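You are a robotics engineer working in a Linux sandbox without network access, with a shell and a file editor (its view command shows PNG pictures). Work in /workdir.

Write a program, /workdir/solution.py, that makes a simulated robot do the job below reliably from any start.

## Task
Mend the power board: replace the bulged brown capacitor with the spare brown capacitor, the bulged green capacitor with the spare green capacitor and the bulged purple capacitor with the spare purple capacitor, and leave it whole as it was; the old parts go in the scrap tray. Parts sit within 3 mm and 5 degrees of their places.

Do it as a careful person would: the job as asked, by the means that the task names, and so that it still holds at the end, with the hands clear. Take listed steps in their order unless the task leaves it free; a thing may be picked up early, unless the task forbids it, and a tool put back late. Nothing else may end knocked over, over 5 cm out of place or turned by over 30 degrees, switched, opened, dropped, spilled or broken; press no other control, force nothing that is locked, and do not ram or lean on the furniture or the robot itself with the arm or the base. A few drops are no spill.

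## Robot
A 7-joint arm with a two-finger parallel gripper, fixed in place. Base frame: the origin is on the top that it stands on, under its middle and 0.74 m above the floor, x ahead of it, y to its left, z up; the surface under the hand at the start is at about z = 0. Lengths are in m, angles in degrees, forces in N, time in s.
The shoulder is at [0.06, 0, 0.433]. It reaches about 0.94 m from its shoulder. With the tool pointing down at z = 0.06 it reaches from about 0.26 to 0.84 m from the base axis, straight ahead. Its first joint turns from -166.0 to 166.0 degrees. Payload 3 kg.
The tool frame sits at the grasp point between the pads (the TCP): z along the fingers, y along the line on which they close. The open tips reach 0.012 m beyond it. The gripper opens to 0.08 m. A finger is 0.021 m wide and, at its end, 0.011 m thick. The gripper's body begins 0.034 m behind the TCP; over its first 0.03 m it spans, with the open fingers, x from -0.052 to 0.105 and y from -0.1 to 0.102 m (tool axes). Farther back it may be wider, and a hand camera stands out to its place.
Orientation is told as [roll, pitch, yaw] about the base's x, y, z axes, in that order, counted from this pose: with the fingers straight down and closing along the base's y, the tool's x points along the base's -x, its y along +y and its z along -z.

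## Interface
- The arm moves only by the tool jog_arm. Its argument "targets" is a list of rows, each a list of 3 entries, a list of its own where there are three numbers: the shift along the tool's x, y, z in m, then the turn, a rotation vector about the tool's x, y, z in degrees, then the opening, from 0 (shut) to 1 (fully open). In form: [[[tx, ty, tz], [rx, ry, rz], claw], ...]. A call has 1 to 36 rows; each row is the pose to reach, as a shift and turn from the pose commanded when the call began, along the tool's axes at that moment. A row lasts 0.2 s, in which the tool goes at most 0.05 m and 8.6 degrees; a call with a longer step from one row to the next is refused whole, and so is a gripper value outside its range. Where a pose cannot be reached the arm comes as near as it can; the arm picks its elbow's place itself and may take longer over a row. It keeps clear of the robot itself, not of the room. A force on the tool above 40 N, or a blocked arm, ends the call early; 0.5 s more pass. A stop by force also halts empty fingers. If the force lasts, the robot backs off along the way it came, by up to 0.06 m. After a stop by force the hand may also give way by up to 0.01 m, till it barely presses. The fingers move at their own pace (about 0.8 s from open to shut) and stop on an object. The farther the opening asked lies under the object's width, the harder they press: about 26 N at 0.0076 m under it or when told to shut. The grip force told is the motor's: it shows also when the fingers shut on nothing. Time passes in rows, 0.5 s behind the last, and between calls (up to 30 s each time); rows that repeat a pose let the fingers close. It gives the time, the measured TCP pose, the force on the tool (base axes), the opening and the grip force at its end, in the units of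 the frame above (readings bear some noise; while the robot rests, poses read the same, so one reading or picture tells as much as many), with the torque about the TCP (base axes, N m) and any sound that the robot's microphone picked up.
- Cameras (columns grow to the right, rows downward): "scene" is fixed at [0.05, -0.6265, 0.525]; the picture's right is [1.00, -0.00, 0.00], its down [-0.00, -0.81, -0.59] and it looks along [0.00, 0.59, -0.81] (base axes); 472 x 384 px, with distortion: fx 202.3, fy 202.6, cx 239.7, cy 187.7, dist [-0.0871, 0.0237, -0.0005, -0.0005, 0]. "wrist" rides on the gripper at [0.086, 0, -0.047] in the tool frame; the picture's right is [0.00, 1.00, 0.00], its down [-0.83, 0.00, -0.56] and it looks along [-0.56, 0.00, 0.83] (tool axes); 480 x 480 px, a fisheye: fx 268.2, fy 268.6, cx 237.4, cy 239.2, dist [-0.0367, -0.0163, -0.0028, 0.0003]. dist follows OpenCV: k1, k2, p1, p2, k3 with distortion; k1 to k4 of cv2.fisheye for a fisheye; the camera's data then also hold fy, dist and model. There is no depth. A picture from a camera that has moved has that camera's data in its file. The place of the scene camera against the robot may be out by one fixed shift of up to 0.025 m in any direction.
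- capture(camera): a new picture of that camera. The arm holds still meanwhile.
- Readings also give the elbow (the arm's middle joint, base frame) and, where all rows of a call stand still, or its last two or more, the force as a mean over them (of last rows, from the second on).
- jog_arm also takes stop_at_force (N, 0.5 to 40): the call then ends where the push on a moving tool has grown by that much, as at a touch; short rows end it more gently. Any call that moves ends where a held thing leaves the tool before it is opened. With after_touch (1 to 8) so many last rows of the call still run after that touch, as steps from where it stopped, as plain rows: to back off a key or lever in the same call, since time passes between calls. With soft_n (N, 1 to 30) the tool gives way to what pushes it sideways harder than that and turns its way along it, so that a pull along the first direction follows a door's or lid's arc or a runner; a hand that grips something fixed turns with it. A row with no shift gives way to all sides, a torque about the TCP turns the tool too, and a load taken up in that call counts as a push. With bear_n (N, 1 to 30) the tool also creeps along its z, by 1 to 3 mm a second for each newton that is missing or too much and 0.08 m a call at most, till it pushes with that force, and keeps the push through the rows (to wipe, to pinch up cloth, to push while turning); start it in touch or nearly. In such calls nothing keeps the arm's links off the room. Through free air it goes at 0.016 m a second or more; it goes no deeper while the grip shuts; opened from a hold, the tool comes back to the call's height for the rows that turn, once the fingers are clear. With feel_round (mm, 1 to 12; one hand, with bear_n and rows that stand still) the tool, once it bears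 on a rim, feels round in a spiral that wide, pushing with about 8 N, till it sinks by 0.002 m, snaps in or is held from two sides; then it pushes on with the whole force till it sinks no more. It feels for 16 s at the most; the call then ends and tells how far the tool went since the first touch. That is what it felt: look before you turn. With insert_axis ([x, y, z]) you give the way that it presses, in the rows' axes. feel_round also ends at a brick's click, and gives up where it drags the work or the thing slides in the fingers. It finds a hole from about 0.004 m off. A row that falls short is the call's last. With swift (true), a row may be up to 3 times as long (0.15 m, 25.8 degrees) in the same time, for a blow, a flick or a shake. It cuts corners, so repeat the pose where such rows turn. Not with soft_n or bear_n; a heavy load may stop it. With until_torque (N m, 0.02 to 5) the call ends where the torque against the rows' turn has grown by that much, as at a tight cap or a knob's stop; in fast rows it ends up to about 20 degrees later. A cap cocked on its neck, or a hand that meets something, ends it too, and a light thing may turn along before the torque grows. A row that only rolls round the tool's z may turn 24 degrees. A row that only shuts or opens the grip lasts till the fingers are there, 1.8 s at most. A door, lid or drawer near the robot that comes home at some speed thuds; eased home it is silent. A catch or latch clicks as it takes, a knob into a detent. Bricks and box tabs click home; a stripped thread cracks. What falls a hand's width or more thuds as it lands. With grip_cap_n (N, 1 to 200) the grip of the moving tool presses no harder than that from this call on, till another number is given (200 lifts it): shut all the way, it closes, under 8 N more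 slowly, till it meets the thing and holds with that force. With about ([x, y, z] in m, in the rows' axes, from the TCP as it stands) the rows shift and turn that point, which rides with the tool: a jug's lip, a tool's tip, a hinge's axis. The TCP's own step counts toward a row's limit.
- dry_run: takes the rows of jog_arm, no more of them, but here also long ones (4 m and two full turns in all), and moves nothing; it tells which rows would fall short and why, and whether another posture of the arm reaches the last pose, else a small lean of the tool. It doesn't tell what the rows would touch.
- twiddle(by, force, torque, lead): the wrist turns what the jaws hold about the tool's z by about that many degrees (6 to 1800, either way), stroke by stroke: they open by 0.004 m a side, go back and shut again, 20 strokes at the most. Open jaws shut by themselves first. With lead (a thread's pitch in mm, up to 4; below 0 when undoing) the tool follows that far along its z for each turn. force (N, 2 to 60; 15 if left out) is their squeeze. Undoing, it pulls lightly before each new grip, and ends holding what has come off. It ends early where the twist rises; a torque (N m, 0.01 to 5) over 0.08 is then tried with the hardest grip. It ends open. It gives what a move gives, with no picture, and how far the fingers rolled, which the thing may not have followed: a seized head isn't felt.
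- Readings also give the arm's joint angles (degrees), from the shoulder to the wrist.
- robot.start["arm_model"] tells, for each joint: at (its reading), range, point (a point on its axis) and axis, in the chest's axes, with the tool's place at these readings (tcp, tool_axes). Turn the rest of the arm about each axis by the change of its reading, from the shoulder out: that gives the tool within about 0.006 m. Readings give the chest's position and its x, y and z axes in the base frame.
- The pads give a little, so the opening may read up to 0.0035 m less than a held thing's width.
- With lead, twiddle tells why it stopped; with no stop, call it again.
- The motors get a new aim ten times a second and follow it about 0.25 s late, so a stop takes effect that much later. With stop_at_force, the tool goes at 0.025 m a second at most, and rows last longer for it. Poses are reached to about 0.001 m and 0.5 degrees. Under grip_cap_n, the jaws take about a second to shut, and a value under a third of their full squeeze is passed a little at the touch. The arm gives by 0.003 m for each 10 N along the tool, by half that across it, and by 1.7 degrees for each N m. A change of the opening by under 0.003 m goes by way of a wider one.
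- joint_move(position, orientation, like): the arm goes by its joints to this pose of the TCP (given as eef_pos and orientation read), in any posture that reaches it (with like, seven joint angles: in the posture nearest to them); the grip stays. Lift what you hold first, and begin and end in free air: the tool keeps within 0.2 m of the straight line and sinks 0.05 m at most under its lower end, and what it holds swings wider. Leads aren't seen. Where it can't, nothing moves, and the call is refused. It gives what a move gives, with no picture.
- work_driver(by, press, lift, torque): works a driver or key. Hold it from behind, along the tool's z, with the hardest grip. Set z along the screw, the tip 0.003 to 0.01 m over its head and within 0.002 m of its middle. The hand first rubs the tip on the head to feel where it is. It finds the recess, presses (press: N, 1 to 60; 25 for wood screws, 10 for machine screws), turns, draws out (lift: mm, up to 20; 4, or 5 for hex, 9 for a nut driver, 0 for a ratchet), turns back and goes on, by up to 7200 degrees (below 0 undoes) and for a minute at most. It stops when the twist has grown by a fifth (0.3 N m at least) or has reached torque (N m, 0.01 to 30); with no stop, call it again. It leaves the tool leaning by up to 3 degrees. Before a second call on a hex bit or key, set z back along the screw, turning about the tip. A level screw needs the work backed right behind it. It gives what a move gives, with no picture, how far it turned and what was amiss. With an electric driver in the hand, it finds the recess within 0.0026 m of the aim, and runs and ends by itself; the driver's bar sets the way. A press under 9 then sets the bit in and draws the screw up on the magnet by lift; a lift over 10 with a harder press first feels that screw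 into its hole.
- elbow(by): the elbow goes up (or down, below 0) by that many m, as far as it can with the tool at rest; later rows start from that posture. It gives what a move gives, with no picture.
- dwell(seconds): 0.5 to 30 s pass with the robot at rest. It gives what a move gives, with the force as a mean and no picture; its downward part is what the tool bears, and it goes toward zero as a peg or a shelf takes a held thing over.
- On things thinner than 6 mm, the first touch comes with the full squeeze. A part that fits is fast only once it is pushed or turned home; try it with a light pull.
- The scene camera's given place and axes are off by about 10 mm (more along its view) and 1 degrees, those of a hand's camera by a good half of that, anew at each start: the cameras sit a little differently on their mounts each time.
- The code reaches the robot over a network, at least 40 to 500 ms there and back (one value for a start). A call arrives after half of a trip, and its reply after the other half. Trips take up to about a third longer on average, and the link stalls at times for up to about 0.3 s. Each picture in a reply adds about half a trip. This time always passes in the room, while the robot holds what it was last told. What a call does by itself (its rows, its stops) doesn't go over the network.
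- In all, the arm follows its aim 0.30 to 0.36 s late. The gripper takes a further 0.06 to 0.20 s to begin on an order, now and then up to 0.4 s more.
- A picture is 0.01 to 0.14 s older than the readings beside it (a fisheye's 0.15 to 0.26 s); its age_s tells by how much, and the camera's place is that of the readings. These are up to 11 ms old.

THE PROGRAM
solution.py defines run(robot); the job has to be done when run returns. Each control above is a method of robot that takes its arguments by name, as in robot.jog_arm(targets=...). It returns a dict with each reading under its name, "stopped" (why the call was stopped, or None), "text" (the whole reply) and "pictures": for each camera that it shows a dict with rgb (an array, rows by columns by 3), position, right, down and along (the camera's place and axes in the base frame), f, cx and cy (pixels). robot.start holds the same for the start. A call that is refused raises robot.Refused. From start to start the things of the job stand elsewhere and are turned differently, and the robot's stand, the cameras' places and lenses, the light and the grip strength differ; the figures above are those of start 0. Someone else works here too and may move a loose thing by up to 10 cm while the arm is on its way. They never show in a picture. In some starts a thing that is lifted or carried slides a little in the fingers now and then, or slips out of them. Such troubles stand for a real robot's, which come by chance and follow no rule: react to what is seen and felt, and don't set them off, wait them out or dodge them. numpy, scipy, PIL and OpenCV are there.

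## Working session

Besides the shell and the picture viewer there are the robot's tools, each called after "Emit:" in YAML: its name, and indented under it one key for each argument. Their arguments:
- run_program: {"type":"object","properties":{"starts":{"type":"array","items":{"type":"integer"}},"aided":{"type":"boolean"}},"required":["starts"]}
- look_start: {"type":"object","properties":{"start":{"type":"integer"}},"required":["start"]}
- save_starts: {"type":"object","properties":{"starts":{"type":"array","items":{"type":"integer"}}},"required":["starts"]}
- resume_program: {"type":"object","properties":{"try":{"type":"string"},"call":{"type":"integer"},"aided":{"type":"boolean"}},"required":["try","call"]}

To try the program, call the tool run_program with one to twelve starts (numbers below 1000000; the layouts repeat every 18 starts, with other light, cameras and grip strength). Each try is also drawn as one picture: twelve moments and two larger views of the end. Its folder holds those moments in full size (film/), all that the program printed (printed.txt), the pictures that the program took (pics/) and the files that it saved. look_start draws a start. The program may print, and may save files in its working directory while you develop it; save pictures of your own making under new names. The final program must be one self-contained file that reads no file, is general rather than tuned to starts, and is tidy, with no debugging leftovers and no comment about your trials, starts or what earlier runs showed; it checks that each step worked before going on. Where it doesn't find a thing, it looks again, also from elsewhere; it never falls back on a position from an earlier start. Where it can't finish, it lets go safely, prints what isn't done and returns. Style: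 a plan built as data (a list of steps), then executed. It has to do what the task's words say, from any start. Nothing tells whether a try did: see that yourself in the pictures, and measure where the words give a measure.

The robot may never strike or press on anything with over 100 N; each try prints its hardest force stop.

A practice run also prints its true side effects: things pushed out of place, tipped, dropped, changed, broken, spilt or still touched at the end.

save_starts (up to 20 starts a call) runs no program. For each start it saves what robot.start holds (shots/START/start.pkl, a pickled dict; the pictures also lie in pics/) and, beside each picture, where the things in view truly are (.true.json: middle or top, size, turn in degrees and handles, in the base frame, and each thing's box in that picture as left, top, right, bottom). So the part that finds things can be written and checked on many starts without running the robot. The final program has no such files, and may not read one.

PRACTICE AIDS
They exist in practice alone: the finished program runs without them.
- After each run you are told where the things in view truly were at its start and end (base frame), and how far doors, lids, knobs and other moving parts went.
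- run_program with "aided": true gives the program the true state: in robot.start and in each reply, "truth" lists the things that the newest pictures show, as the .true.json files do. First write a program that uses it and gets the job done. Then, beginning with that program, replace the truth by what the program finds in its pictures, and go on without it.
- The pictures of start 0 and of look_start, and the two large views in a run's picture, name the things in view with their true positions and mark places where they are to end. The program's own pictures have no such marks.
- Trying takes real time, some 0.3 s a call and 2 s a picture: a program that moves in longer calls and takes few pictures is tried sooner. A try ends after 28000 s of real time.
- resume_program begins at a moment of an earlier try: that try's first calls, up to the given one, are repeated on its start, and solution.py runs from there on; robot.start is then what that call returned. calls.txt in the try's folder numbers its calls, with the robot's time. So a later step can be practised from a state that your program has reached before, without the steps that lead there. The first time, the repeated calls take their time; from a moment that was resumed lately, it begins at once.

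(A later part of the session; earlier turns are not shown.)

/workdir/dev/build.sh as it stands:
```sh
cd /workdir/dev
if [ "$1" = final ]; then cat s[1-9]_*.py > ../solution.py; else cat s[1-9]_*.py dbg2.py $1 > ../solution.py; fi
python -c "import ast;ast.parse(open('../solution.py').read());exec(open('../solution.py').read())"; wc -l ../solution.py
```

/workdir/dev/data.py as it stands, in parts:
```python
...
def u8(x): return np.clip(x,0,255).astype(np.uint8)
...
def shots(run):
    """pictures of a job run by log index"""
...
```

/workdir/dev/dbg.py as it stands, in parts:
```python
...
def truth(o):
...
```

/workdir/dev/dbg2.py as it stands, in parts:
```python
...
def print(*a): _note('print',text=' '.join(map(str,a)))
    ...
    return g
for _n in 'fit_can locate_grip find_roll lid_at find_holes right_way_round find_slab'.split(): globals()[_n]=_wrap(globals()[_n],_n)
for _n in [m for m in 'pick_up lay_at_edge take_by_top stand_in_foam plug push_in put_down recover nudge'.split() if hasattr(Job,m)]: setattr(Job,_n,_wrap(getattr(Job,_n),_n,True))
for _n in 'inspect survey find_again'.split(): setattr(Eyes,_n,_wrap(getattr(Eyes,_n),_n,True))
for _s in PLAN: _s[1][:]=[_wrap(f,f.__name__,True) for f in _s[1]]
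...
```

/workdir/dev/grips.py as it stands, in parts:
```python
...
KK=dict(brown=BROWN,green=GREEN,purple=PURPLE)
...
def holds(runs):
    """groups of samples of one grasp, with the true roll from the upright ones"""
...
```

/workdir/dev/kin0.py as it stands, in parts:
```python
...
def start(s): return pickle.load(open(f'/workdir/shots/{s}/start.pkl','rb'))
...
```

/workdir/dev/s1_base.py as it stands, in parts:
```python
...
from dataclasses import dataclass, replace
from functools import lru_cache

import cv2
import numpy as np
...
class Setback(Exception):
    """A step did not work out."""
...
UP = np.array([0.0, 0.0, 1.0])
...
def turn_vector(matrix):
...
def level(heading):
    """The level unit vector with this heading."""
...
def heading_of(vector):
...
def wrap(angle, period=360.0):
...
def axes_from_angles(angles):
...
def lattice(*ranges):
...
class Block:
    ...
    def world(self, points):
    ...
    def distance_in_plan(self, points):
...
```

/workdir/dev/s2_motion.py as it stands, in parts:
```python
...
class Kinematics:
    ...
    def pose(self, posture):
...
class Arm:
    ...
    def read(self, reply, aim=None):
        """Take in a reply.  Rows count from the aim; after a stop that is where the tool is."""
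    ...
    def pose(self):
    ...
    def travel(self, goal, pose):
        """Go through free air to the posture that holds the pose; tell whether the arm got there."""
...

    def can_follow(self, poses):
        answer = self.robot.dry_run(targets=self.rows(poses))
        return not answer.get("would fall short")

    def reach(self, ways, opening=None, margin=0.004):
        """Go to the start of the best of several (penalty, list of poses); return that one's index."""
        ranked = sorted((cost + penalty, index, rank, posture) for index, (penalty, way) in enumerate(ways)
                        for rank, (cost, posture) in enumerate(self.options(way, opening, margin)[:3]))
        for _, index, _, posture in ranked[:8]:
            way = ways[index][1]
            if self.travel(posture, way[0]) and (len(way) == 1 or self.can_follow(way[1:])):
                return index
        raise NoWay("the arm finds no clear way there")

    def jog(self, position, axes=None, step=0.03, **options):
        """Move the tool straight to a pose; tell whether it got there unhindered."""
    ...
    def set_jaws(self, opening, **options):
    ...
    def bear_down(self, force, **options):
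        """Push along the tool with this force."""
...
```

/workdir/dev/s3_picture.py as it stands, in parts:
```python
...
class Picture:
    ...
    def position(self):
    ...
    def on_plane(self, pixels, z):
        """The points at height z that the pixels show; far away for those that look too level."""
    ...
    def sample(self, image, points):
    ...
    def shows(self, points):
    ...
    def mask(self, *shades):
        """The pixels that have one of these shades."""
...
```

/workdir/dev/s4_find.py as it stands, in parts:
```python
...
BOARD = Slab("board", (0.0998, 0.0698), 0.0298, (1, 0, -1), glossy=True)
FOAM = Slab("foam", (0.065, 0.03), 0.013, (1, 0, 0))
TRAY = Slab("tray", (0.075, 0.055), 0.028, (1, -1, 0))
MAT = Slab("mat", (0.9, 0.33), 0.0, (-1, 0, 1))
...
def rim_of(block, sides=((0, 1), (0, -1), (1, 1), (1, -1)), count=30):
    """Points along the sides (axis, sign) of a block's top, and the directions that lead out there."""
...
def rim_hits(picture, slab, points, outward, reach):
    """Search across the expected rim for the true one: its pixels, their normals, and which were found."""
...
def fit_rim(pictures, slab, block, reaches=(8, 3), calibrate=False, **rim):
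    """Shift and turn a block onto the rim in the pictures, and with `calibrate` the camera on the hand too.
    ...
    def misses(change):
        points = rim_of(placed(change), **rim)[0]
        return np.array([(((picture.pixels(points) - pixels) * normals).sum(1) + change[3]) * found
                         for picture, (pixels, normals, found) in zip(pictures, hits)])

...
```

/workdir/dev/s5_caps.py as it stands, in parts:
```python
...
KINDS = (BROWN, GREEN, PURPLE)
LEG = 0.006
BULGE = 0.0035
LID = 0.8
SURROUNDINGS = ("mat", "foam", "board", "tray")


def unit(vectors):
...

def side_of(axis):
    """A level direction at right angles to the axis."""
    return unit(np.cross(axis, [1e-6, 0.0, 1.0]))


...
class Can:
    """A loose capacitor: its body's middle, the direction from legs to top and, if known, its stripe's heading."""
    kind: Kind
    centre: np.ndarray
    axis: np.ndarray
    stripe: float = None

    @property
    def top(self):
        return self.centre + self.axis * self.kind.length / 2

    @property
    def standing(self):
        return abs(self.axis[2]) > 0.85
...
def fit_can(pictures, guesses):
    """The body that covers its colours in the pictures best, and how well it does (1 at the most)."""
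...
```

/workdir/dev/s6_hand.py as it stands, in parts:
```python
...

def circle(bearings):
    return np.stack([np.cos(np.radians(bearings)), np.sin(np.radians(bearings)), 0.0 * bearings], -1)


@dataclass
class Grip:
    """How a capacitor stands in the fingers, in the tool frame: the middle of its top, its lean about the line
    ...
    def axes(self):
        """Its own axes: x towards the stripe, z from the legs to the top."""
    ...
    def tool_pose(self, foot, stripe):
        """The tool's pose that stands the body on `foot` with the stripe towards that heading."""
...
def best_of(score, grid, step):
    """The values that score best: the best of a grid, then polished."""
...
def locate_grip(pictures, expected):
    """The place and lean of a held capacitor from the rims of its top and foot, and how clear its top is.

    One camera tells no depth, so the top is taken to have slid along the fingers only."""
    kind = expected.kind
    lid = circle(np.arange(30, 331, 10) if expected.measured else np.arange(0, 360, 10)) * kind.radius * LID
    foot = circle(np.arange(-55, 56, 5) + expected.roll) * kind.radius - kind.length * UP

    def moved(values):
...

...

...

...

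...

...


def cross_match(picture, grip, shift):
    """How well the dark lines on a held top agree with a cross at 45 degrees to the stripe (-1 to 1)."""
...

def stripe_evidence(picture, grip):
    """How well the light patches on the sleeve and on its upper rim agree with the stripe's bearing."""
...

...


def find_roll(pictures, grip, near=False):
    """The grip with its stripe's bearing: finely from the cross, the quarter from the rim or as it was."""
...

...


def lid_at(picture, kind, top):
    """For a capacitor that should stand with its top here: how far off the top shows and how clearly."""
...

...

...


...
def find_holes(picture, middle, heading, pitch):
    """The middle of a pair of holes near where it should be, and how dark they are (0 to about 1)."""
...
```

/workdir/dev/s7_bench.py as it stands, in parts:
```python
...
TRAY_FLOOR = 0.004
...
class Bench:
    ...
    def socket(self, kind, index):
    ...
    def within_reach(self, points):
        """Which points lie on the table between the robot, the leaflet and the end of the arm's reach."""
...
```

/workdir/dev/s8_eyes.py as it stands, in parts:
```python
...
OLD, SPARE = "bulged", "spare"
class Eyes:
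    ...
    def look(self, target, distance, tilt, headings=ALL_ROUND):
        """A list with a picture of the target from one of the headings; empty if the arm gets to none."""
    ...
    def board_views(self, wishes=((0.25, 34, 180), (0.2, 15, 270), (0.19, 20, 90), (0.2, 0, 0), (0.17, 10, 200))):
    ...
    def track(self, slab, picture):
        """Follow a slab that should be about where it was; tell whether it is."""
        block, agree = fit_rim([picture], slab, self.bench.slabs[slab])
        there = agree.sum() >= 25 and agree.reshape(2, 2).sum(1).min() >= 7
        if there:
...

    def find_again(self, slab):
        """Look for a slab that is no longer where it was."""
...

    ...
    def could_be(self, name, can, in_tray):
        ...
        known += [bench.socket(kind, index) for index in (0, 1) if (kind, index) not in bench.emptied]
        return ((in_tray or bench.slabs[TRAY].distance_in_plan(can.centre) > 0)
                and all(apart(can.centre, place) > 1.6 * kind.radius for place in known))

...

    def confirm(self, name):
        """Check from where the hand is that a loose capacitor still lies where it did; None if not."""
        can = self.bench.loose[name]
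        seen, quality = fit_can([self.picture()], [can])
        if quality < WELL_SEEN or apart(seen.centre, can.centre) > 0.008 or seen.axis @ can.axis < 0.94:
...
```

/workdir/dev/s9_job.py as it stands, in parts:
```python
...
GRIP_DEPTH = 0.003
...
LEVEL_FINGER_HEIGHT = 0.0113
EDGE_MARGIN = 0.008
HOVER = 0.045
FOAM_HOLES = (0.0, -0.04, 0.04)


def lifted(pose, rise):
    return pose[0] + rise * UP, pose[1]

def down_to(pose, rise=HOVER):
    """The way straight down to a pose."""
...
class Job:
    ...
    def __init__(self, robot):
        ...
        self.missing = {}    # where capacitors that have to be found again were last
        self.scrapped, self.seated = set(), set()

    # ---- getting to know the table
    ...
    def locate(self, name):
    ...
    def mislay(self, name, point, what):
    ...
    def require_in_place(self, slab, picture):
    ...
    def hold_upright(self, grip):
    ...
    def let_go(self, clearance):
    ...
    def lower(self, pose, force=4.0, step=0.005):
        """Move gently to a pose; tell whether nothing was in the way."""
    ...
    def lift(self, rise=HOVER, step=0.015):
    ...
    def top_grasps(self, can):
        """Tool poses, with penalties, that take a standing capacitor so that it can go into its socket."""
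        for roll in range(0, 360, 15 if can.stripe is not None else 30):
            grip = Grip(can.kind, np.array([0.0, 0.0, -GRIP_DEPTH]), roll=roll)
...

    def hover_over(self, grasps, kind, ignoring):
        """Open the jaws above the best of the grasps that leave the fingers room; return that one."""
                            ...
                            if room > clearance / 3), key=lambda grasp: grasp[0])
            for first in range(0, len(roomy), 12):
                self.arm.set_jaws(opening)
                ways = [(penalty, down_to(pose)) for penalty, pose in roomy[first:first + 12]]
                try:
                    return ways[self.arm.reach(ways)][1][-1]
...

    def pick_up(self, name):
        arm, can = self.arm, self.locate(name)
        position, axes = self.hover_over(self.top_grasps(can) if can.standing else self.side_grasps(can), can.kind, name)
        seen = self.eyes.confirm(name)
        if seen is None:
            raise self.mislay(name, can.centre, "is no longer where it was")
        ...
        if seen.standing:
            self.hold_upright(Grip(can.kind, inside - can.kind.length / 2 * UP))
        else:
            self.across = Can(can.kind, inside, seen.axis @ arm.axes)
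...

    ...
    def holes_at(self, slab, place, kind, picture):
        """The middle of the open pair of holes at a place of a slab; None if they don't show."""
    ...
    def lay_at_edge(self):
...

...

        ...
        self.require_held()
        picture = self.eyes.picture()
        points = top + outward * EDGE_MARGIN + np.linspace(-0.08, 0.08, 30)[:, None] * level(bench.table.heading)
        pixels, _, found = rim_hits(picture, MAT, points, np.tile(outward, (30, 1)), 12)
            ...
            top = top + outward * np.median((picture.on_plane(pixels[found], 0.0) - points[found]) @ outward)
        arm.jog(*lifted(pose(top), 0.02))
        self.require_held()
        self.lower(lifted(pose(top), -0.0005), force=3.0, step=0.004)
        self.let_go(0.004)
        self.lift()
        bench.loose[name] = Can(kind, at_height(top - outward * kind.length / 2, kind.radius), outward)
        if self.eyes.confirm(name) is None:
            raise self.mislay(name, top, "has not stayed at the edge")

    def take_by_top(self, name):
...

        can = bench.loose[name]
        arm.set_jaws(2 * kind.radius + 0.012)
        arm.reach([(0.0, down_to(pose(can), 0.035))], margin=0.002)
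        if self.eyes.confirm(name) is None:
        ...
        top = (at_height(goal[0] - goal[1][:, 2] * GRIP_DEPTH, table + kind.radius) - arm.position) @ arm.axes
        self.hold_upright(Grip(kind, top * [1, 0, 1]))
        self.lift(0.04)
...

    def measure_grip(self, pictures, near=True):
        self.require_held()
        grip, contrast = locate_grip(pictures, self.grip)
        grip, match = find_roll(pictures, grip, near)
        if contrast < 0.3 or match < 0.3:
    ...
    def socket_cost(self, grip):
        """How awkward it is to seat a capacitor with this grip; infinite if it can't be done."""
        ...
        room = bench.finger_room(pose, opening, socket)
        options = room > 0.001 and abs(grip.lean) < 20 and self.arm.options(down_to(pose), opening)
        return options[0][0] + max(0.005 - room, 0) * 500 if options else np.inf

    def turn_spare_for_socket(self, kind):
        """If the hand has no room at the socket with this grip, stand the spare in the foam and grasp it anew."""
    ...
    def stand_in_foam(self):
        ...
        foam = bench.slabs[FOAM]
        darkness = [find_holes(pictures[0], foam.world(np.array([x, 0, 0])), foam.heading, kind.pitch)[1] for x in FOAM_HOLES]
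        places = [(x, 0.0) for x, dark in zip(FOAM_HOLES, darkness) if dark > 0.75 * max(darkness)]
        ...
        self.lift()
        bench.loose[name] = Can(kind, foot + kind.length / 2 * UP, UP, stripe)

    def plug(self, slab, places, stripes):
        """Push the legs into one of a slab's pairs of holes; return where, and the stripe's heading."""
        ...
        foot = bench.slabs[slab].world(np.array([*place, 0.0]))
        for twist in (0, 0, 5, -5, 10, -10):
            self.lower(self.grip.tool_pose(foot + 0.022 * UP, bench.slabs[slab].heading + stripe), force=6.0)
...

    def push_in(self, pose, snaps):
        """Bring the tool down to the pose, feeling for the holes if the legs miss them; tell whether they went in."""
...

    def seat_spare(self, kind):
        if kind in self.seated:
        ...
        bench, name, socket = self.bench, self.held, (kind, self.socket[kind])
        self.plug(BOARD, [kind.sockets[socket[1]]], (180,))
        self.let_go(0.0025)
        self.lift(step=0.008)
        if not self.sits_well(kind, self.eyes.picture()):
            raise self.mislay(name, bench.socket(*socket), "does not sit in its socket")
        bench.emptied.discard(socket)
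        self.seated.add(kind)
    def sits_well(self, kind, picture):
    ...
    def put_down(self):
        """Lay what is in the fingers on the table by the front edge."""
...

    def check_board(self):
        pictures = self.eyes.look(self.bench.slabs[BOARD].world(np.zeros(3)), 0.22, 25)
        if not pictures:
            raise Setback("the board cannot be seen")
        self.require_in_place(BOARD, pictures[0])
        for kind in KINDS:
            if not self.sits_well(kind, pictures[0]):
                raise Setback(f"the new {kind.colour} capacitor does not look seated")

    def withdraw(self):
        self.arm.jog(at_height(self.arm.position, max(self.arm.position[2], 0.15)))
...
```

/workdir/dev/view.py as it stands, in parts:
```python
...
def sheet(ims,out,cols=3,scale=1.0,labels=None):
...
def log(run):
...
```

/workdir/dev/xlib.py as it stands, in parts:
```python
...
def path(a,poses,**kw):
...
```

```bash
cd /workdir/dev; cat > x1.py <<'E'
def run(robot):
    import builtins
    p,A=np.array(robot.start['eef_pos']),axes_from_angles(robot.start['orientation'])
    def rows(poses): return [[(A.T@(q-p)).tolist(),turn_vector(A.T@B).tolist(),0.0] for q,B in poses]
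    for yaw in (30,45,60,70,78,90,105,120):
        B=axes_from_angles([0,0,yaw])
        r=robot.dry_run(targets=rows([(np.array([0.263,-0.034,z]),B) for z in (0.15,0.105,0.06)]))
        builtins.print(yaw,r['text'][:600])
    for like in (None,[-30,22,4,159,-143,1,39]):
        try:
            k=dict(like=like) if like else {}
            r=robot.joint_move(position=[0.263,-0.034,0.105],orientation=[0,0,78],**k); builtins.print(r['joint angles'])
        except robot.Refused as e: builtins.print(e)
E
sh build.sh x1.py; python - <<'E'
import sys; sys.path.insert(0,'/workdir/dev')
from view import log
print(log('022_start2')[0][2]['arm_model']['range'])
E
```

```text
1787 ../solution.py
[[-164.0, 164.0], [-99.0, 99.0], [-164.0, 164.0], [6.0, 174.0], [-164.0, 164.0], [-33.0, 179.0], [-209.0, 119.0]]
```

Emit:
resume_program:
  try: "022_start2"
  call: 137

```text
start 2: the program ran to its end; ended at 224 s after 10 calls; force stops 0; side effects: rc new brown is still touched; picture: runs/023_start2/film.png
truly, at the start (base frame, m): dead power board middle [0.304, -0.003, 0.031], turned -19.0 degrees; spare brown capacitor middle [0.698, -0.089, 0.009], turned 180.0 degrees; spare green capacitor middle [0.484, -0.149, 0.023], turned -55.0 degrees; spare purple capacitor middle [0.632, -0.053, 0.006], turned -173.0 degrees; bulged brown capacitor middle [0.264, -0.028, 0.045], turned -19.0 degrees; bulged green capacitor middle [0.349, -0.016, 0.041], turned -19.0 degrees; bulged purple capacitor middle [0.368, -0.063, 0.039], turned -19.0 degrees; scrap top [0.57, 0.069, 0.004], turned -24.0 degrees; repair leaflet middle [0.472, 0.301, 0.133], turned -5.0 degrees; scrap tray middle [0.57, 0.069, 0.014], turned -24.0 degrees; dust blower middle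 [0.735, 0.213, 0.059], turned 180.0 degrees; dusting brush middle [0.73, 0.283, 0.065], turned 180.0 degrees; spares tray middle [0.552, -0.136, 0.007], turned 6.0 degrees; swab tube middle [0.805, 0.213, 0.047], turned 0.0 degrees; orange plug middle [0.216, 0.228, 0.009], turned 0.0 degrees
truly, at the end (base frame, m): dead power board middle [0.304, -0.003, 0.031], turned -19.0 degrees; spare brown capacitor middle [0.314, -0.066, 0.119], turned -31.0 degrees; spare green capacitor middle [0.484, -0.149, 0.023], turned -55.0 degrees; spare purple capacitor middle [0.632, -0.053, 0.006], turned -173.0 degrees; bulged brown capacitor middle [0.561, 0.084, 0.013], turned -150.0 degrees; bulged green capacitor middle [0.349, -0.016, 0.041], turned -19.0 degrees; bulged purple capacitor middle [0.368, -0.063, 0.039], turned -19.0 degrees; scrap top [0.57, 0.069, 0.004], turned -24.0 degrees; spares tray middle [0.552, -0.136, 0.007], turned 6.0 degrees; scrap tray middle [0.57, 0.069, 0.014], turned -24.0 degrees; orange plug middle [0.216, 0.228, 0.009], turned 0.0 degrees; red plug middle [0.181, 0.228, 0.009], turned 0.0 degrees; purple plug middle [0.146, 0.228, 0.009], turned 0.0 degrees; pink plug middle [0.111, 0.228, 0.009], turned 0.0 degrees; repair leaflet middle [0.472, 0.302, 0.133], turned -5.0 degrees; white plug middle [0.076, 0.228, 0.009], turned 0.0 degrees
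30 every row is in reach
45 every row is in reach
60 would fall short: row 2, 3 (row 2: the arm would meet the robot's body; short by 0.034 m and 0.0 degrees; another posture of the arm reaches the last pose)
70 would fall short: row 2, 3 (row 2: the arm would meet the robot's body; short by 0.024 m and 0.0 degrees; no clear posture reaches the last pose from here; it does with the tool turned by [-14.0, 5.0, 0.0] degrees about the base axes)
78 would fall short: row 2, 3 (row 2: the arm would meet the robot's body; short by 0.029 m and 0.0 degrees; no clear posture reaches the last pose from here; it does with the tool turned by [-15.0, 3.0, 0.0] degrees about the base axes)
90 would fall short: row 2, 3 (row 2: the arm would meet the robot's body; short by 0.021 m and 0.0 degrees; no clear posture reaches the last pose from here; it does with the tool turned by [-11.0, 11.0, 0.0] degrees about the base axes)
105 every row is in reach
120 every row is in reach
it found no way there; nothing moved
it found no way there; nothing moved
```

```bash
cd /workdir/dev; python tr.py 022_start3 160 260 | cut -c1-200 | grep -v capture | head -52;  python tr.py 022_start4 1 2000 -q | grep -B7 -A3 -E "moved|do not show" | cut -c1-150;  python tr.py 022_start4 1200 2000 -q | tail -22 | cut -c1-150
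```

```text
160     find_roll (grip([-3.9  0.6 -0.6] l0.1 r96.0) 0.898)
161 == turn_spare_for_socket (brown)
162 == stand_in_foam ()
163   c118 t199 joint  [ 345.1 -460.   138.7] [  0  15 -45] F [ 0.2 -0.4 -0.9] op16.7  
166     find_holes ([ 338.6 -459.7   13. ] 0.416)
167     find_holes ([ 367.  -490.6   13. ] 0.277)
168     find_holes ([ 310.3 -428.9   13. ] 0.316)
169 == plug (foam ((0 0) (0.04 0)) (0 180))
170   c121 t205 joint  [ 314.2 -426.5   89. ] [   0    0 -131] F [ 0.6  0.2 -0.5] op16.7  
174     locate_grip (grip([-5.3  0.2  0.1] l0.7 r96.0) 0.583)
175     find_roll (grip([-5.3  0.2  0.1] l0.7 r96.6) 0.886)
176   c125 t210 jog_a {'stop_at_force': 6.0} [ 314.8 -426.1   66.3] [   0   -1 -131] F [-0.6  0.2 -0.6] op16.7  
179     locate_grip (grip([-5.6  0.2  0.3] l0.9 r96.6) 0.58)
180     find_roll (grip([-5.6  0.2  0.3] l0.9 r96.7) 0.883)
181     find_holes ([ 310.8 -428.8   13. ] 0.378)
182 == push_in (([ 314.3 -424.4   45.2] (3, 3)))
183   c128 t215 jog_a {'stop_at_force': 4.0} [ 313.9 -423.9   53.7] [   0   -1 -131] F [ 0.3 -0.5  0.1] op16.7  
184   c129 t216 jog_a {'stop_at_force': 4.0} [ 314.1 -424.6   49.8] [   0   -1 -131] F [ 0.8 -0.6  0.3] op16.7  stopped in row 4: the force on the tool changed by as much as was aske
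185   c130 t234 jog_a {'bear_n': 10, 'feel_round': 3} [ 316.6 -426.4   49.5] [   0   -1 -131] F [1.7 0.7 6.1] op16.7  
186   c131 t235 jog_a  [ 315.2 -426.3   60.2] [   0   -1 -130] F [ 0.3 -0.5 -1. ] op16.7  
187   c132 t236 jog_a {'stop_at_force': 6.0} [ 313.6 -424.4   65.3] [   0   -1 -130] F [ 0.6 -0.6 -0.5] op16.7  
190     locate_grip (grip([-6.   0.2  0.4] l1.2 r96.7) 0.582)
191     find_roll (grip([-6.   0.2  0.4] l1.2 r97.1) 0.877)
192     find_holes ([ 305.8 -438.4   13. ] 0.32)
193 >>> the holes for the brown capacitor do not show
194 == recover ()
196   c136 t244 jog_a  [ 313.7 -424.    96.6] [   0   -1 -130] F [-0.6  0.   0.6] op16.7  
197 == take_spare (brown)
198 == stand_spare_up (brown)
199 == turn_spare_for_socket (brown)
200 == stand_in_foam ()
201   c137 t247 joint  [ 328.  -468.4  138.8] [   0   15 -180] F [ 0.  -0.5  0.4] op16.7  
204     find_holes ([ 334.  -469.1   13. ] 0.404)
205     find_holes ([ 363.  -499.7   13. ] 0.452)
206     find_holes ([ 305.4 -438.4   13. ] 0.247)
207 == plug (foam ((0 0) (-0.04 0)) (0 180))
208   c140 t252 joint  [ 365.4 -493.9   90.8] [   0   -2 -130] F [0.6 0.1 0. ] op16.7  
212     locate_grip (grip([-5.8  0.3  0.4] l1.1 r97.1) 0.591)
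213     find_roll (grip([-5.8  0.3  0.4] l1.1 r97.1) 0.871)
214   c144 t257 jog_a {'stop_at_force': 6.0} [ 365.6 -492.9   67.2] [   0   -1 -129] F [-0.5  0.   0.1] op16.7  
217     locate_grip (grip([-5.8  0.3  0.3] l1.1 r97.1) 0.591)
218     find_roll (grip([-5.8  0.3  0.3] l1.1 r97.1) 0.871)
219     find_holes ([ 362.2 -500.    13. ] 0.718)
220 == push_in (([ 365.7 -495.3   45.2] (3, 3)))
221   c147 t261 jog_a {'stop_at_force': 4.0} [ 365.1 -495.5   54.2] [   0   -1 -129] F [-0.1 -0.1 -1.1] op16.7  
222   c148 t263 jog_a {'stop_at_force': 4.0} [ 366.2 -494.8   49.8] [   0   -1 -129] F [-0.2  0.   0.8] op16.7  stopped in row 4: the force on the tool changed by as much as was aske
223   c149 t280 jog_a {'bear_n': 10, 'feel_round': 3} [ 369.  -497.    49.8] [   0   -1 -130] F [0.4 3.5 8.3] op16.7  
224   c150 t282 jog_a  [ 367.2 -496.3   59. ] [   0   -1 -129] F [ 0.5 -0.1  0. ] op16.7  
225   c151 t283 jog_a {'stop_at_force': 6.0} [ 364.3 -495.    64.9] [   0   -1 -129] F [ 0.2 -0.4 -0.3] op16.7  
228     locate_grip (grip([-5.5  0.3  0.2] l1.2 r97.1) 0.59)
229     find_roll (grip([-5.5  0.3  0.2] l1.2 r97.1) 0.868)
230     find_holes ([ 363.3 -496.8   13. ] 0.0382)
197 >>> Done: seat the spare brown capacitor
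198 == take_out_old (green)
207   c152 t277 jog_a  [348.4 -37.6  65.1] [0 0 8] F [-0.2 -0.8 -0.4] op15.0 pop 
211     find_holes ([349.  -37.8  29.8] 0.778)
212 == scrap_old (green)
220 == find_again (tray)
224     find_slab block([568.8  54. ] 179.3)
225 >>> the tray has moved
226 == recover ()
228 == take_out_old (green)
229 == scrap_old (green)
235 == find_again (tray)
239     find_slab block([568.9  53.9] 179.3)
240 >>> the tray has moved
241 == recover ()
243 == take_out_old (green)
244 == scrap_old (green)
--
350     locate_grip (grip([-7.3  0.4 -0.9] l0.4 r82.3) 0.542)
351     find_roll (grip([-7.3  0.4 -0.9] l0.4 r82.3) 0.901)
352     find_holes ([655.1 -69.4  13. ] 0.412)
353 == push_in (([655.6 -76.7  37.1] (3, 3)))
361     locate_grip (grip([-7.6  0.4 -0.8] l0.7 r82.3) 0.534)
362     find_roll (grip([-7.6  0.4 -0.8] l0.7 r82.5) 0.915)
363     find_holes ([652.5 -72.4  13. ] 0.028)
364 >>> the holes for the green capacitor do not show
365 == recover ()
368 == take_spare (green)
369 == stand_spare_up (green)
1271 >>> the new purple capacitor does not look seated
1272 == recover ()
1274 == check_board ()
1278     lid_at (0.00116 0.557)
1279     lid_at (0.000126 0.563)
1280     lid_at (0.0147 0.389)
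1281 >>> the new purple capacitor does not look seated
1282 == recover ()
1284 == check_board ()
1288     lid_at (0.00114 0.56)
1289     lid_at (0.0002 0.561)
1290     lid_at (0.0145 0.388)
1291 >>> the new purple capacitor does not look seated
1292 == recover ()
1294 == check_board ()
1298     lid_at (0.00111 0.561)
1299     lid_at (0.000327 0.562)
1300     lid_at (0.0143 0.386)
1301 >>> the new purple capacitor does not look seated
1302 == recover ()
1304 == put_down ()
1305 >>> Not done: check the mended board
```

```bash
cd /workdir/dev; python tr.py 022_start4 1225 1272 -q | cut -c1-150; cat > t.py <<'E'
from data import *
ims=[];lab=[]
for run,ids in (('022_start4',list(range(214,220))+list(range(345,364))+list(range(1274,1279))),('022_start3',list(range(163,193))+[216])):
    G=shots(run)
    for i in G.ids:
        if i in ids:
            p=G[i]; ims.append(u8(p.rgb)); lab.append(f'{run[-1]}:{i}')
            print(run,i,[(n[:11],t['centre'],t['yaw'],t['tilt']) for n,t in p.truth.items() if 'spares' in n])
sheet(ims[:4]+ims[4:5]+ims[6:],'/workdir/v/a.png',4,0.85,lab[:5]+lab[6:])
E
python t.py
```

```text
1227   c855 t1951 jog_a {'bear_n': 10, 'feel_round': 3} [383.  -78.6  48.2] [ 0 -1 70] F [0.3 0.7 1.3] op12.0 snap stopped in row 3: it sank and bears
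1232     lid_at (0.0013 0.499)
1233 >>> Done: seat the spare purple capacitor
1234 == check_board ()
1238     lid_at (0.00104 0.564)
1239     lid_at (0.000247 0.561)
1240     lid_at (0.0149 0.389)
1241 >>> the new purple capacitor does not look seated
1242 == recover ()
1244 == check_board ()
1248     lid_at (0.00108 0.56)
1249     lid_at (0.000411 0.565)
1250     lid_at (0.0145 0.385)
1251 >>> the new purple capacitor does not look seated
1252 == recover ()
1254 == check_board ()
1258     lid_at (0.00113 0.561)
1259     lid_at (0.000231 0.563)
1260     lid_at (0.0146 0.386)
1261 >>> the new purple capacitor does not look seated
1262 == recover ()
1264 == check_board ()
1268     lid_at (0.00104 0.557)
1269     lid_at (0.000238 0.559)
1270     lid_at (0.00805 0.233)
1271 >>> the new purple capacitor does not look seated
1272 == recover ()
022_start4 218 [('spares tray', [0.603, -0.078, 0.007], 4.0, 0)]
022_start4 349 [('spares tray', [0.613, -0.071, 0.007], 3.0, 0)]
022_start4 360 [('spares tray', [0.623, -0.051, 0.007], 5.0, 0)]
022_start4 1277 [('spares tray', [0.623, -0.051, 0.007], 5.0, 0)]
022_start3 165 [('spares tray', [0.339, -0.46, 0.007], -48.0, 0)]
022_start3 173 [('spares tray', [0.339, -0.46, 0.007], -48.0, 0)]
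022_start3 178 [('spares tray', [0.339, -0.46, 0.007], -48.0, 0)]
022_start3 189 [('spares tray', [0.334, -0.469, 0.007], -47.0, 0)]
022_start3 216 [('spares tray', [0.334, -0.469, 0.007], -47.0, 0)]
```

View /workdir/v/a.png

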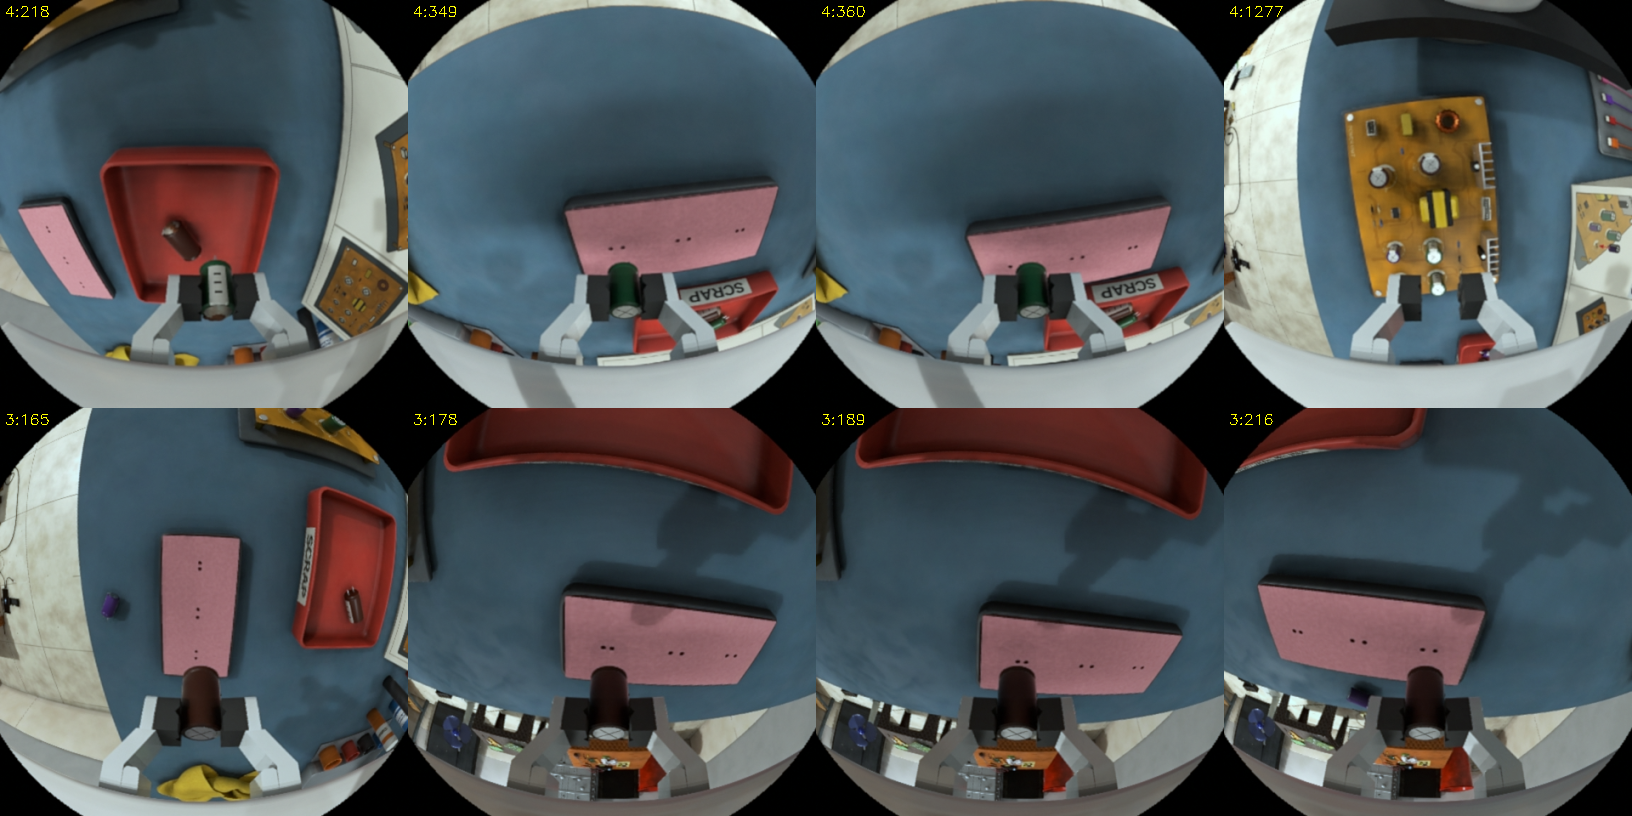

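```bash
cd /workdir/dev; cat > t.py <<'E'
from grips import *
ims=[];lab=[]
for n in (0,1,2,3,4,8):
    G=shots(f'022_start{n}'); L=G.log
    for i,(c,k,o) in enumerate(L):
        if c=='note' and k.get('name')=='right_way_round' and i<95:
            v=k['value']; can=Can(KK[v['kind']],v['centre'],v['axis'])
            first=side_of(can.axis); N=circle(np.arange(0,360,3))@np.array([first,np.cross(can.axis,first),can.axis])
            pts=can.centre+N[:,None]*can.kind.radius+can.axis*np.linspace(-.6,.6,50)[:,None]*can.kind.length
            row=[]
            for a in k['args'][0]:
                p=G[a[1]]; s=p.position-can.centre; f=N@unit(s)
                row.append(u8(p.sample(p.rgb,pts)*(f>0.15)[:,None,None]*1.3))
            ims.append(np.hstack(row)); lab.append(f'{n}{v["kind"][:2]}')
sheet(ims,'/workdir/v/a.png',6,2.4,lab)
E
python t.py
```

```text
(no output)
```

View /workdir/v/a.png

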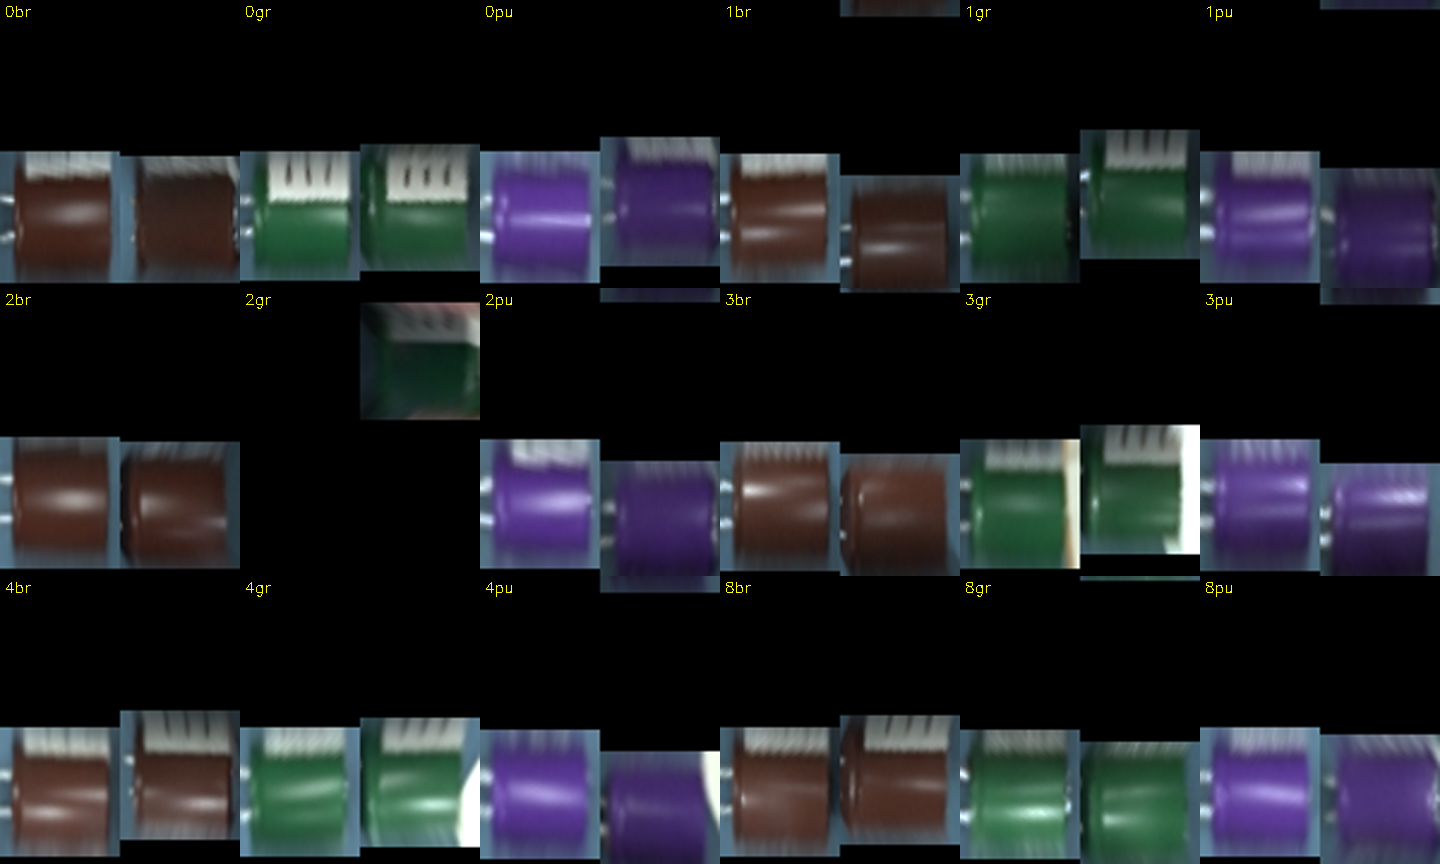

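```bash
cd /workdir/dev; cat > ed.py <<'E'
def sub(f,a,b):
    s=open(f).read(); assert s.count(a)==1,(f,s.count(a),a); open(f,'w').write(s.replace(a,b))
def cut(f,a,b,new=''):
    s=open(f).read(); assert s.count(a)==1,(f,s.count(a),a); i=s.index(a); j=s.index(b,i) if b else len(s); open(f,'w').write(s[:i]+new+s[j:])
E
python - <<'E'
from ed import *
# rim bias bounded
sub('s4_find.py',"* normals).sum(1) + change[3]) * found","* normals).sum(1) + np.tanh(change[3])) * found")
# stripe
sub('s5_caps.py','''the direction from legs to top and, if known, its stripe's heading."""''','''the direction from legs to top and, if known, that of its stripe."""''')
sub('s5_caps.py','stripe: float = None','stripe: np.ndarray = None')
cut('s6_hand.py','def circle(','@dataclass')
sub('s5_caps.py','def side_of(axis):','''def circle(bearings):
    return np.stack([np.cos(np.radians(bearings)), np.sin(np.radians(bearings)), 0.0 * bearings], -1)


def side_of(axis):''')
open('s5_caps.py','a').write('''def stripe_of(pictures, can):
    """The direction from a capacitor's axis to its light stripe; if none shows, towards the side that is not seen."""
    side = side_of(can.axis)
    normals = circle(np.arange(0, 360, 5)) @ np.array([side, np.cross(can.axis, side), can.axis])
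    points = can.centre + normals[:, None] * can.kind.radius + np.outer(np.linspace(-0.25, 0.4, 14), can.axis) * can.kind.length
    evidence = 0.0
    for picture in pictures:
        facing = np.maximum(normals @ unit(np.cross(can.axis, np.cross(picture.position - can.centre, can.axis))), 0)
        whiteness = np.percentile(picture.sample(picture.whiteness, points), 60, axis=1) + 5
        plain = np.percentile(whiteness[facing > 0.4], 25)
        evidence += facing ** 2 * np.clip(2 * (whiteness / plain - 1.7), -1, 1) * picture.shows(points).mean(1)
    nearness = normals @ normals.T
    return normals[np.argmax(((nearness > 0.85) + 0.03 * nearness) @ evidence)]


''')
cut('s6_hand.py','def stripe_evidence','def lid_at','''def find_roll(pictures, grip):
    """The grip with its stripe's bearing made exact by the cross on the top, and how well the cross shows."""
    def score(values):
        turned = replace(grip, roll=grip.roll + values[0])
        return np.mean([cross_match(picture, turned, np.array(values[1:]) / 5) for picture in pictures])

    values = best_of(score, lattice(np.arange(-42, 43, 6), [0], [-5, 0, 5]).reshape(-1, 3), 2.0)
    return replace(grip, roll=grip.roll + values[0]), score(values)


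''')
sub('s6_hand.py','circle(np.arange(30, 331, 10) if expected.measured else np.arange(0, 360, 10))','circle(np.arange(30, 331, 10))')
sub('s6_hand.py','''+ expected.roll) * kind.radius - kind.length * UP''','''+ expected.roll) * (kind.radius - FOOT_ROUNDING) - kind.length * UP''')
sub('s5_caps.py','LID = 0.8\n','LID = 0.8\nFOOT_ROUNDING = 0.0007\n')
sub('s8_eyes.py','''    def confirm(self, name):''','''    def find_stripe(self, name):
        """Look at a loose capacitor from its sides for the stripe that marks its negative leg."""
        can = self.bench.loose[name]
        headings = heading_of(side_of(can.axis)) + np.array([0, 120, 240] if can.standing else [0, 180])
        pictures = [picture for heading in headings
                    for picture in self.look(can.centre, 0.14, -5, heading + np.array([0, -25, 25]))]
        seen = pictures and self.confirm(name, pictures)
        if seen:
            seen.stripe = stripe_of(pictures, seen)
        return seen

    def confirm(self, name, pictures=None):''')
sub('s8_eyes.py','''"""Check from where the hand is that a loose''','''"""Check, unless pictures are given from where the hand is, that a loose''')
sub('s8_eyes.py','fit_can([self.picture()], [can])','fit_can(pictures or [self.picture()], [can])')
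sub('s8_eyes.py','''        return ((in_tray or bench.slabs[TRAY].distance_in_plan(can.centre) > 0)
''','''        return (bench.within_reach(can.centre) and (in_tray or bench.slabs[TRAY].distance_in_plan(can.centre) > 0)
''')
sub('s8_eyes.py','''        block, agree = fit_rim([picture], slab, self.bench.slabs[slab])
''','''        if slab is TRAY:
            floor = replace(self.bench.slabs[TRAY], half=np.array(TRAY.half) - 0.008, top=TRAY_FLOOR)
            points = rim_of(floor)[0]
            return not picture.sample(picture.mask("mat"), points).mean() > 0.1
        block, agree = fit_rim([picture], slab, self.bench.slabs[slab])
''')
# attainable
sub('s2_motion.py','''    def can_follow(self, poses):
        answer = self.robot.dry_run(targets=self.rows(poses))
        return not answer.get("would fall short")
''','''    def shortfall(self, poses):
        """Why the tool would not get along these poses; empty if it would."""
        return str(self.robot.dry_run(targets=self.rows(poses)).get("would fall short") or "")

    def can_hold(self, pose):
        """Whether some posture holds the tool at the pose, clear of the robot itself."""
        shortfall = self.shortfall([pose])
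        return not shortfall or "another posture" in shortfall
''')
cut('s2_motion.py','        for _, index, _, posture in ranked[:8]:','        raise NoWay','''        held = lru_cache(lambda index: self.can_hold(ways[index][1][-1]))
        for _, index, _, posture in islice((entry for entry in ranked if held(entry[1])), 8):
            way = ways[index][1]
            if self.travel(posture, way[0]) and (len(way) == 1 or not self.shortfall(way[1:])):
                return index
''')
sub('s1_base.py','from functools import lru_cache\n','from functools import lru_cache\nfrom itertools import islice\n')
f='s9_job.py'
sub(f,'EDGE_MARGIN = 0.008','EDGE_MARGIN = 0.012')
sub(f,'FOAM_HOLES = (0.0, -0.04, 0.04)','''FOAM_HOLES = (0.0, -0.04, 0.04)
TRIALS = {  # after a miss: the shift along the tool's x and y and the twist with which to try again
    BOARD: ((0, 0, 0), (0, 0, 0), (0, 0, 4), (0, 0, -4)),
    FOAM: ((0, 0, 0), (0.0016, 0, 0), (-0.0016, 0, 0), (0, 0.0016, 0), (0, -0.0016, 0), (0.003, 0, 0), (-0.003, 0, 0)),
}''')
sub(f,'''        self.scrapped, self.seated = set(), set()
''','''        self.dead_ends = []  # grips with which the arm did not get to the socket
        self.scrapped, self.seated = set(), set()
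''')
cut(f,'        for roll in range(0, 360, 15 if','    def hover_over','''        for roll in range(0, 360, 15):
            grip = Grip(can.kind, np.array([0.0, 0.0, -GRIP_DEPTH]), roll=roll)
            penalty = 0.0 if can.stripe is None else self.socket_cost(grip)
            if np.isfinite(penalty):
                yield penalty, grip.tool_pose(can.top - can.kind.length * UP, 0 if can.stripe is None else heading_of(can.stripe))

''')
sub(f,'''            for first in range(0, len(roomy), 12):
                self.arm.set_jaws(opening)
''','''            self.arm.set_jaws(opening)
            for first in range(0, len(roomy), 12):
''')
sub(f,'''        arm, can = self.arm, self.locate(name)
''','''        arm, can = self.arm, self.locate(name)
        if can.standing and can.stripe is None and name[0] == SPARE:
            can = self.see_stripe(name)
''')
sub(f,'''    def pick_up(self, name):''','''    def see_stripe(self, name):
        place, can = self.bench.loose[name].centre, self.eyes.find_stripe(name)
        if not can:
            raise self.mislay(name, place, "does not show from its sides")
        return can

    def pick_up(self, name):''')
sub(f,'''            self.hold_upright(Grip(can.kind, inside - can.kind.length / 2 * UP))
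''','''            roll = 0.0 if seen.stripe is None else heading_of(seen.stripe @ arm.axes)
            self.hold_upright(Grip(can.kind, inside - can.kind.length / 2 * UP, roll=roll))
''')
cut(f,'        picture = self.eyes.picture()\n        points = top','        arm.jog(*lifted(pose(top), 0.02))','''        top = top + self.eyes.track_edge(top + outward * EDGE_MARGIN)
''')
sub('s8_eyes.py','''    def find_again(self, slab):''','''    def track_edge(self, point):
        """Correct the table's front edge by what the camera shows of it near a point; return the shift."""
        picture, table, outward = self.picture(), self.bench.table, -level(self.bench.inward)
        points = point + np.outer(np.linspace(-0.08, 0.08, 30), level(table.heading))
        pixels, _, found = rim_hits(picture, MAT, points, np.tile(outward, (30, 1)), 50)
        shifts = (picture.on_plane(pixels[found], 0.0) - points[found]) @ outward
        if len(shifts) < 8 or (np.abs(shifts - np.median(shifts)) < 0.003).sum() < 8:
            raise Setback("the table's edge does not show")
        shift = outward * np.median(shifts)
        self.bench.table = replace(table, centre=table.centre[:2] + shift[:2])
        return shift

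    def find_again(self, slab):''')
sub(f,'''        if self.eyes.confirm(name) is None:
            raise self.mislay(name, top, "has not stayed at the edge")
''','')
sub(f,'''        can = bench.loose[name]
        arm.set_jaws(2 * kind.radius + 0.012)
''','''        can = self.see_stripe(name)
        arm.set_jaws(2 * kind.radius + 0.012)
''')
sub(f,"Grip(kind, top * [1, 0, 1]))","Grip(kind, top * [1, 0, 1], roll=heading_of(can.stripe @ arm.axes)))")
s=open(f).read().replace(', near=False)',')'); open(f,'w').write(s)
sub(f,'def measure_grip(self, pictures, near=True)','def measure_grip(self, pictures)')
sub(f,'find_roll(pictures, grip, near)','find_roll(pictures, grip)')
cut(f,'        options = room > 0.001 and abs(grip.lean)','    def turn_spare_for_socket','''        tried = any(other.kind == grip.kind and abs(wrap(other.roll - grip.roll)) < 10 for other in self.dead_ends)
        options = room > 0.001 and abs(grip.lean) < 20 and not tried and self.arm.options(down_to(pose), opening)
        return options[0][0] + max(0.005 - room, 0) * 500 if options and self.arm.can_hold(pose) else np.inf

''')
cut(f,'        darkness = [find_holes(pictures[0], foam','        self.let_go(0.004)\n        self.lift()\n        bench.loose[name] = Can(kind, foot','''
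        def fits(x):
            darkness = {pitch: find_holes(pictures[0], foam.world(np.array([x, 0, 0])), foam.heading, pitch)[1]
                        for pitch in {other.pitch for other in KINDS}}
            return darkness[kind.pitch] - max(value for pitch, value in darkness.items() if pitch != kind.pitch)

        foot, stripe = self.plug(FOAM, [(x, 0.0) for x in FOAM_HOLES if fits(x) > 0.05], (0, 180))
''')
sub(f,'UP, UP, stripe)','UP, UP, level(stripe))')
cut(f,'        for twist in (0, 0, 5, -5, 10, -10):','        self.lift()\n        self.put_down()','''        for *shift, twist in TRIALS[slab]:
            self.lower(self.grip.tool_pose(foot + 0.022 * UP, bench.slabs[slab].heading + stripe), force=6.0)
            pictures.append(self.eyes.picture())
            self.measure_grip(pictures)
            foot = self.holes_at(slab, place, kind, pictures[-1])
            if foot is None:
                raise Setback(f"the holes for the {kind.colour} capacitor do not show")
            heading = bench.slabs[slab].heading + stripe
            if self.push_in(self.grip.tool_pose(foot + arm.axes[:, :2] @ shift, heading + twist), slab):
                return foot, heading
            pictures.clear()
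            self.lift(0.012, step=0.004)
''')
cut(f,'    def push_in(self','    def seat_spare','''    def push_in(self, pose, slab):
        """Bring the tool down to the pose; tell whether the legs went in, which in the board ends with a snap."""
        arm = self.arm
        self.lower(lifted(pose, LEG + 0.003))
        self.lower(lifted(pose, -0.002), force=3.0, step=0.003)
        if slab is FOAM:
            return arm.position[2] < pose[0][2] + 0.002
        if "snap" not in arm.heard:
            arm.bear_down(10, feel_round=3)
        return "snap" in arm.heard

''')
sub(f,'''        self.plug(BOARD, [kind.sockets[socket[1]]], (180,))
''','''        try:
            self.plug(BOARD, [kind.sockets[socket[1]]], (180,))
        except NoWay:
            self.dead_ends += [self.grip] * (self.grip is not None)
            raise
''')
cut(f,'    def check_board','    def withdraw','''    def check_board(self):
        pictures = self.eyes.board_views(((0.22, 34, 270), (0.22, 25, 90), (0.25, 34, 180)))
        if not pictures:
            raise Setback("the board cannot be seen")
        self.require_in_place(BOARD, pictures[-1])
        for kind in KINDS:
            if not any(self.sits_well(kind, picture) for picture in pictures):
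                raise Setback(f"the new {kind.colour} capacitor does not look seated")

''')
sub('dbg2.py',"right_way_round find_slab'","right_way_round find_slab stripe_of'")
sub('dbg2.py',"'inspect survey find_again'","'inspect survey find_again find_stripe'")
E
cat > t.py <<'E'
from grips import *
import data
for fr in (0,0.0005,0.001):
  data.FOOT_ROUNDING=fr; R={}
  for H,r in holds([f'022_start{n}' for n in (8,1,3,4)]):
    e=H[0][5]; K=KK[e['kind']]; grip=Grip(K,e['top'],0,r)
    for j,(run,i,p,t,g,e) in enumerate(H[:3]):
        grip,c=locate_grip([p],grip); grip,m=find_roll([p],grip)
        if t is None: continue
        tc=(np.array(t['centre'])-p.carrier[0])@p.carrier[1]; mc=grip.points(np.array([0,0,-(K.length+LEG)/2]))
        R.setdefault((K.colour,j>0),[]).append([*(mc-tc)*1000,grip.lean,wrap(grip.roll-r),c,m])
  for k in sorted(R): print(fr,k,len(R[k]),np.mean(R[k],0).round(2),np.std(R[k],0).round(2))
E
python t.py
```

```text
0 ('brown', False) 5 [-0.36  0.06 -0.13 -1.19  0.03  0.62  0.85] [0.45 0.32 0.63 0.56 1.36 0.02 0.03]
0 ('brown', True) 10 [-0.99 -0.09  0.12 -1.94 -0.08  0.59  0.85] [0.57 0.37 0.42 0.46 1.1  0.04 0.03]
0 ('green', False) 4 [-0.49  0.1  -0.21 -1.61  0.1   0.59  0.85] [0.53 0.12 0.55 0.19 0.41 0.03 0.02]
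0 ('green', True) 8 [-0.75 -0.2  -0.15 -2.31  0.    0.62  0.84] [0.49 0.19 0.39 0.82 0.41 0.03 0.03]
0 ('purple', False) 7 [-0.97  0.13  0.38 -1.35  0.29  0.58  0.86] [0.63 0.27 0.58 0.82 0.99 0.02 0.05]
0 ('purple', True) 14 [-0.98  0.09  0.35 -2.88 -0.09  0.5   0.83] [0.53 0.32 0.54 0.93 0.63 0.04 0.03]
0.0005 ('brown', False) 5 [ 0.02  0.1  -0.11 -0.02 -0.01  0.62  0.87] [0.48 0.32 0.63 0.6  1.33 0.02 0.02]
0.0005 ('brown', True) 10 [-0.56 -0.05  0.14 -0.65 -0.11  0.6   0.87] [0.59 0.38 0.44 0.4  1.07 0.04 0.03]
0.0005 ('green', False) 4 [-0.05  0.15 -0.19 -0.01 -0.03  0.59  0.86] [0.54 0.14 0.55 0.13 0.38 0.02 0.02]
0.0005 ('green', True) 8 [-0.32 -0.18 -0.12 -0.74 -0.1   0.62  0.86] [0.52 0.22 0.4  0.59 0.28 0.03 0.03]
0.0005 ('purple', False) 7 [-0.56  0.18  0.43  0.4   0.3   0.58  0.88] [0.65 0.25 0.58 0.72 0.96 0.02 0.05]
0.0005 ('purple', True) 14 [-0.48  0.13  0.37 -0.78 -0.05  0.5   0.86] [0.52 0.34 0.53 0.93 0.53 0.03 0.03]
0.001 ('brown', False) 5 [ 0.41  0.16 -0.08  1.15 -0.02  0.61  0.87] [0.45 0.33 0.63 0.53 1.29 0.02 0.02]
0.001 ('brown', True) 10 [-0.15 -0.01  0.14  0.58 -0.17  0.59  0.88] [0.59 0.37 0.43 0.39 1.04 0.03 0.03]
0.001 ('green', False) 4 [ 0.31  0.18 -0.16  1.33 -0.27  0.59  0.85] [0.53 0.17 0.55 0.13 0.36 0.02 0.02]
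0.001 ('green', True) 8 [ 0.1  -0.16 -0.09  0.82 -0.26  0.61  0.86] [0.55 0.25 0.39 0.36 0.23 0.02 0.03]
0.001 ('purple', False) 7 [-0.16  0.21  0.47  2.09  0.33  0.57  0.88] [0.65 0.26 0.58 0.74 1.07 0.02 0.05]
0.001 ('purple', True) 14 [-0.03  0.17  0.4   1.16  0.06  0.5   0.86] [0.53 0.33 0.53 0.89 0.61 0.03 0.03]
```

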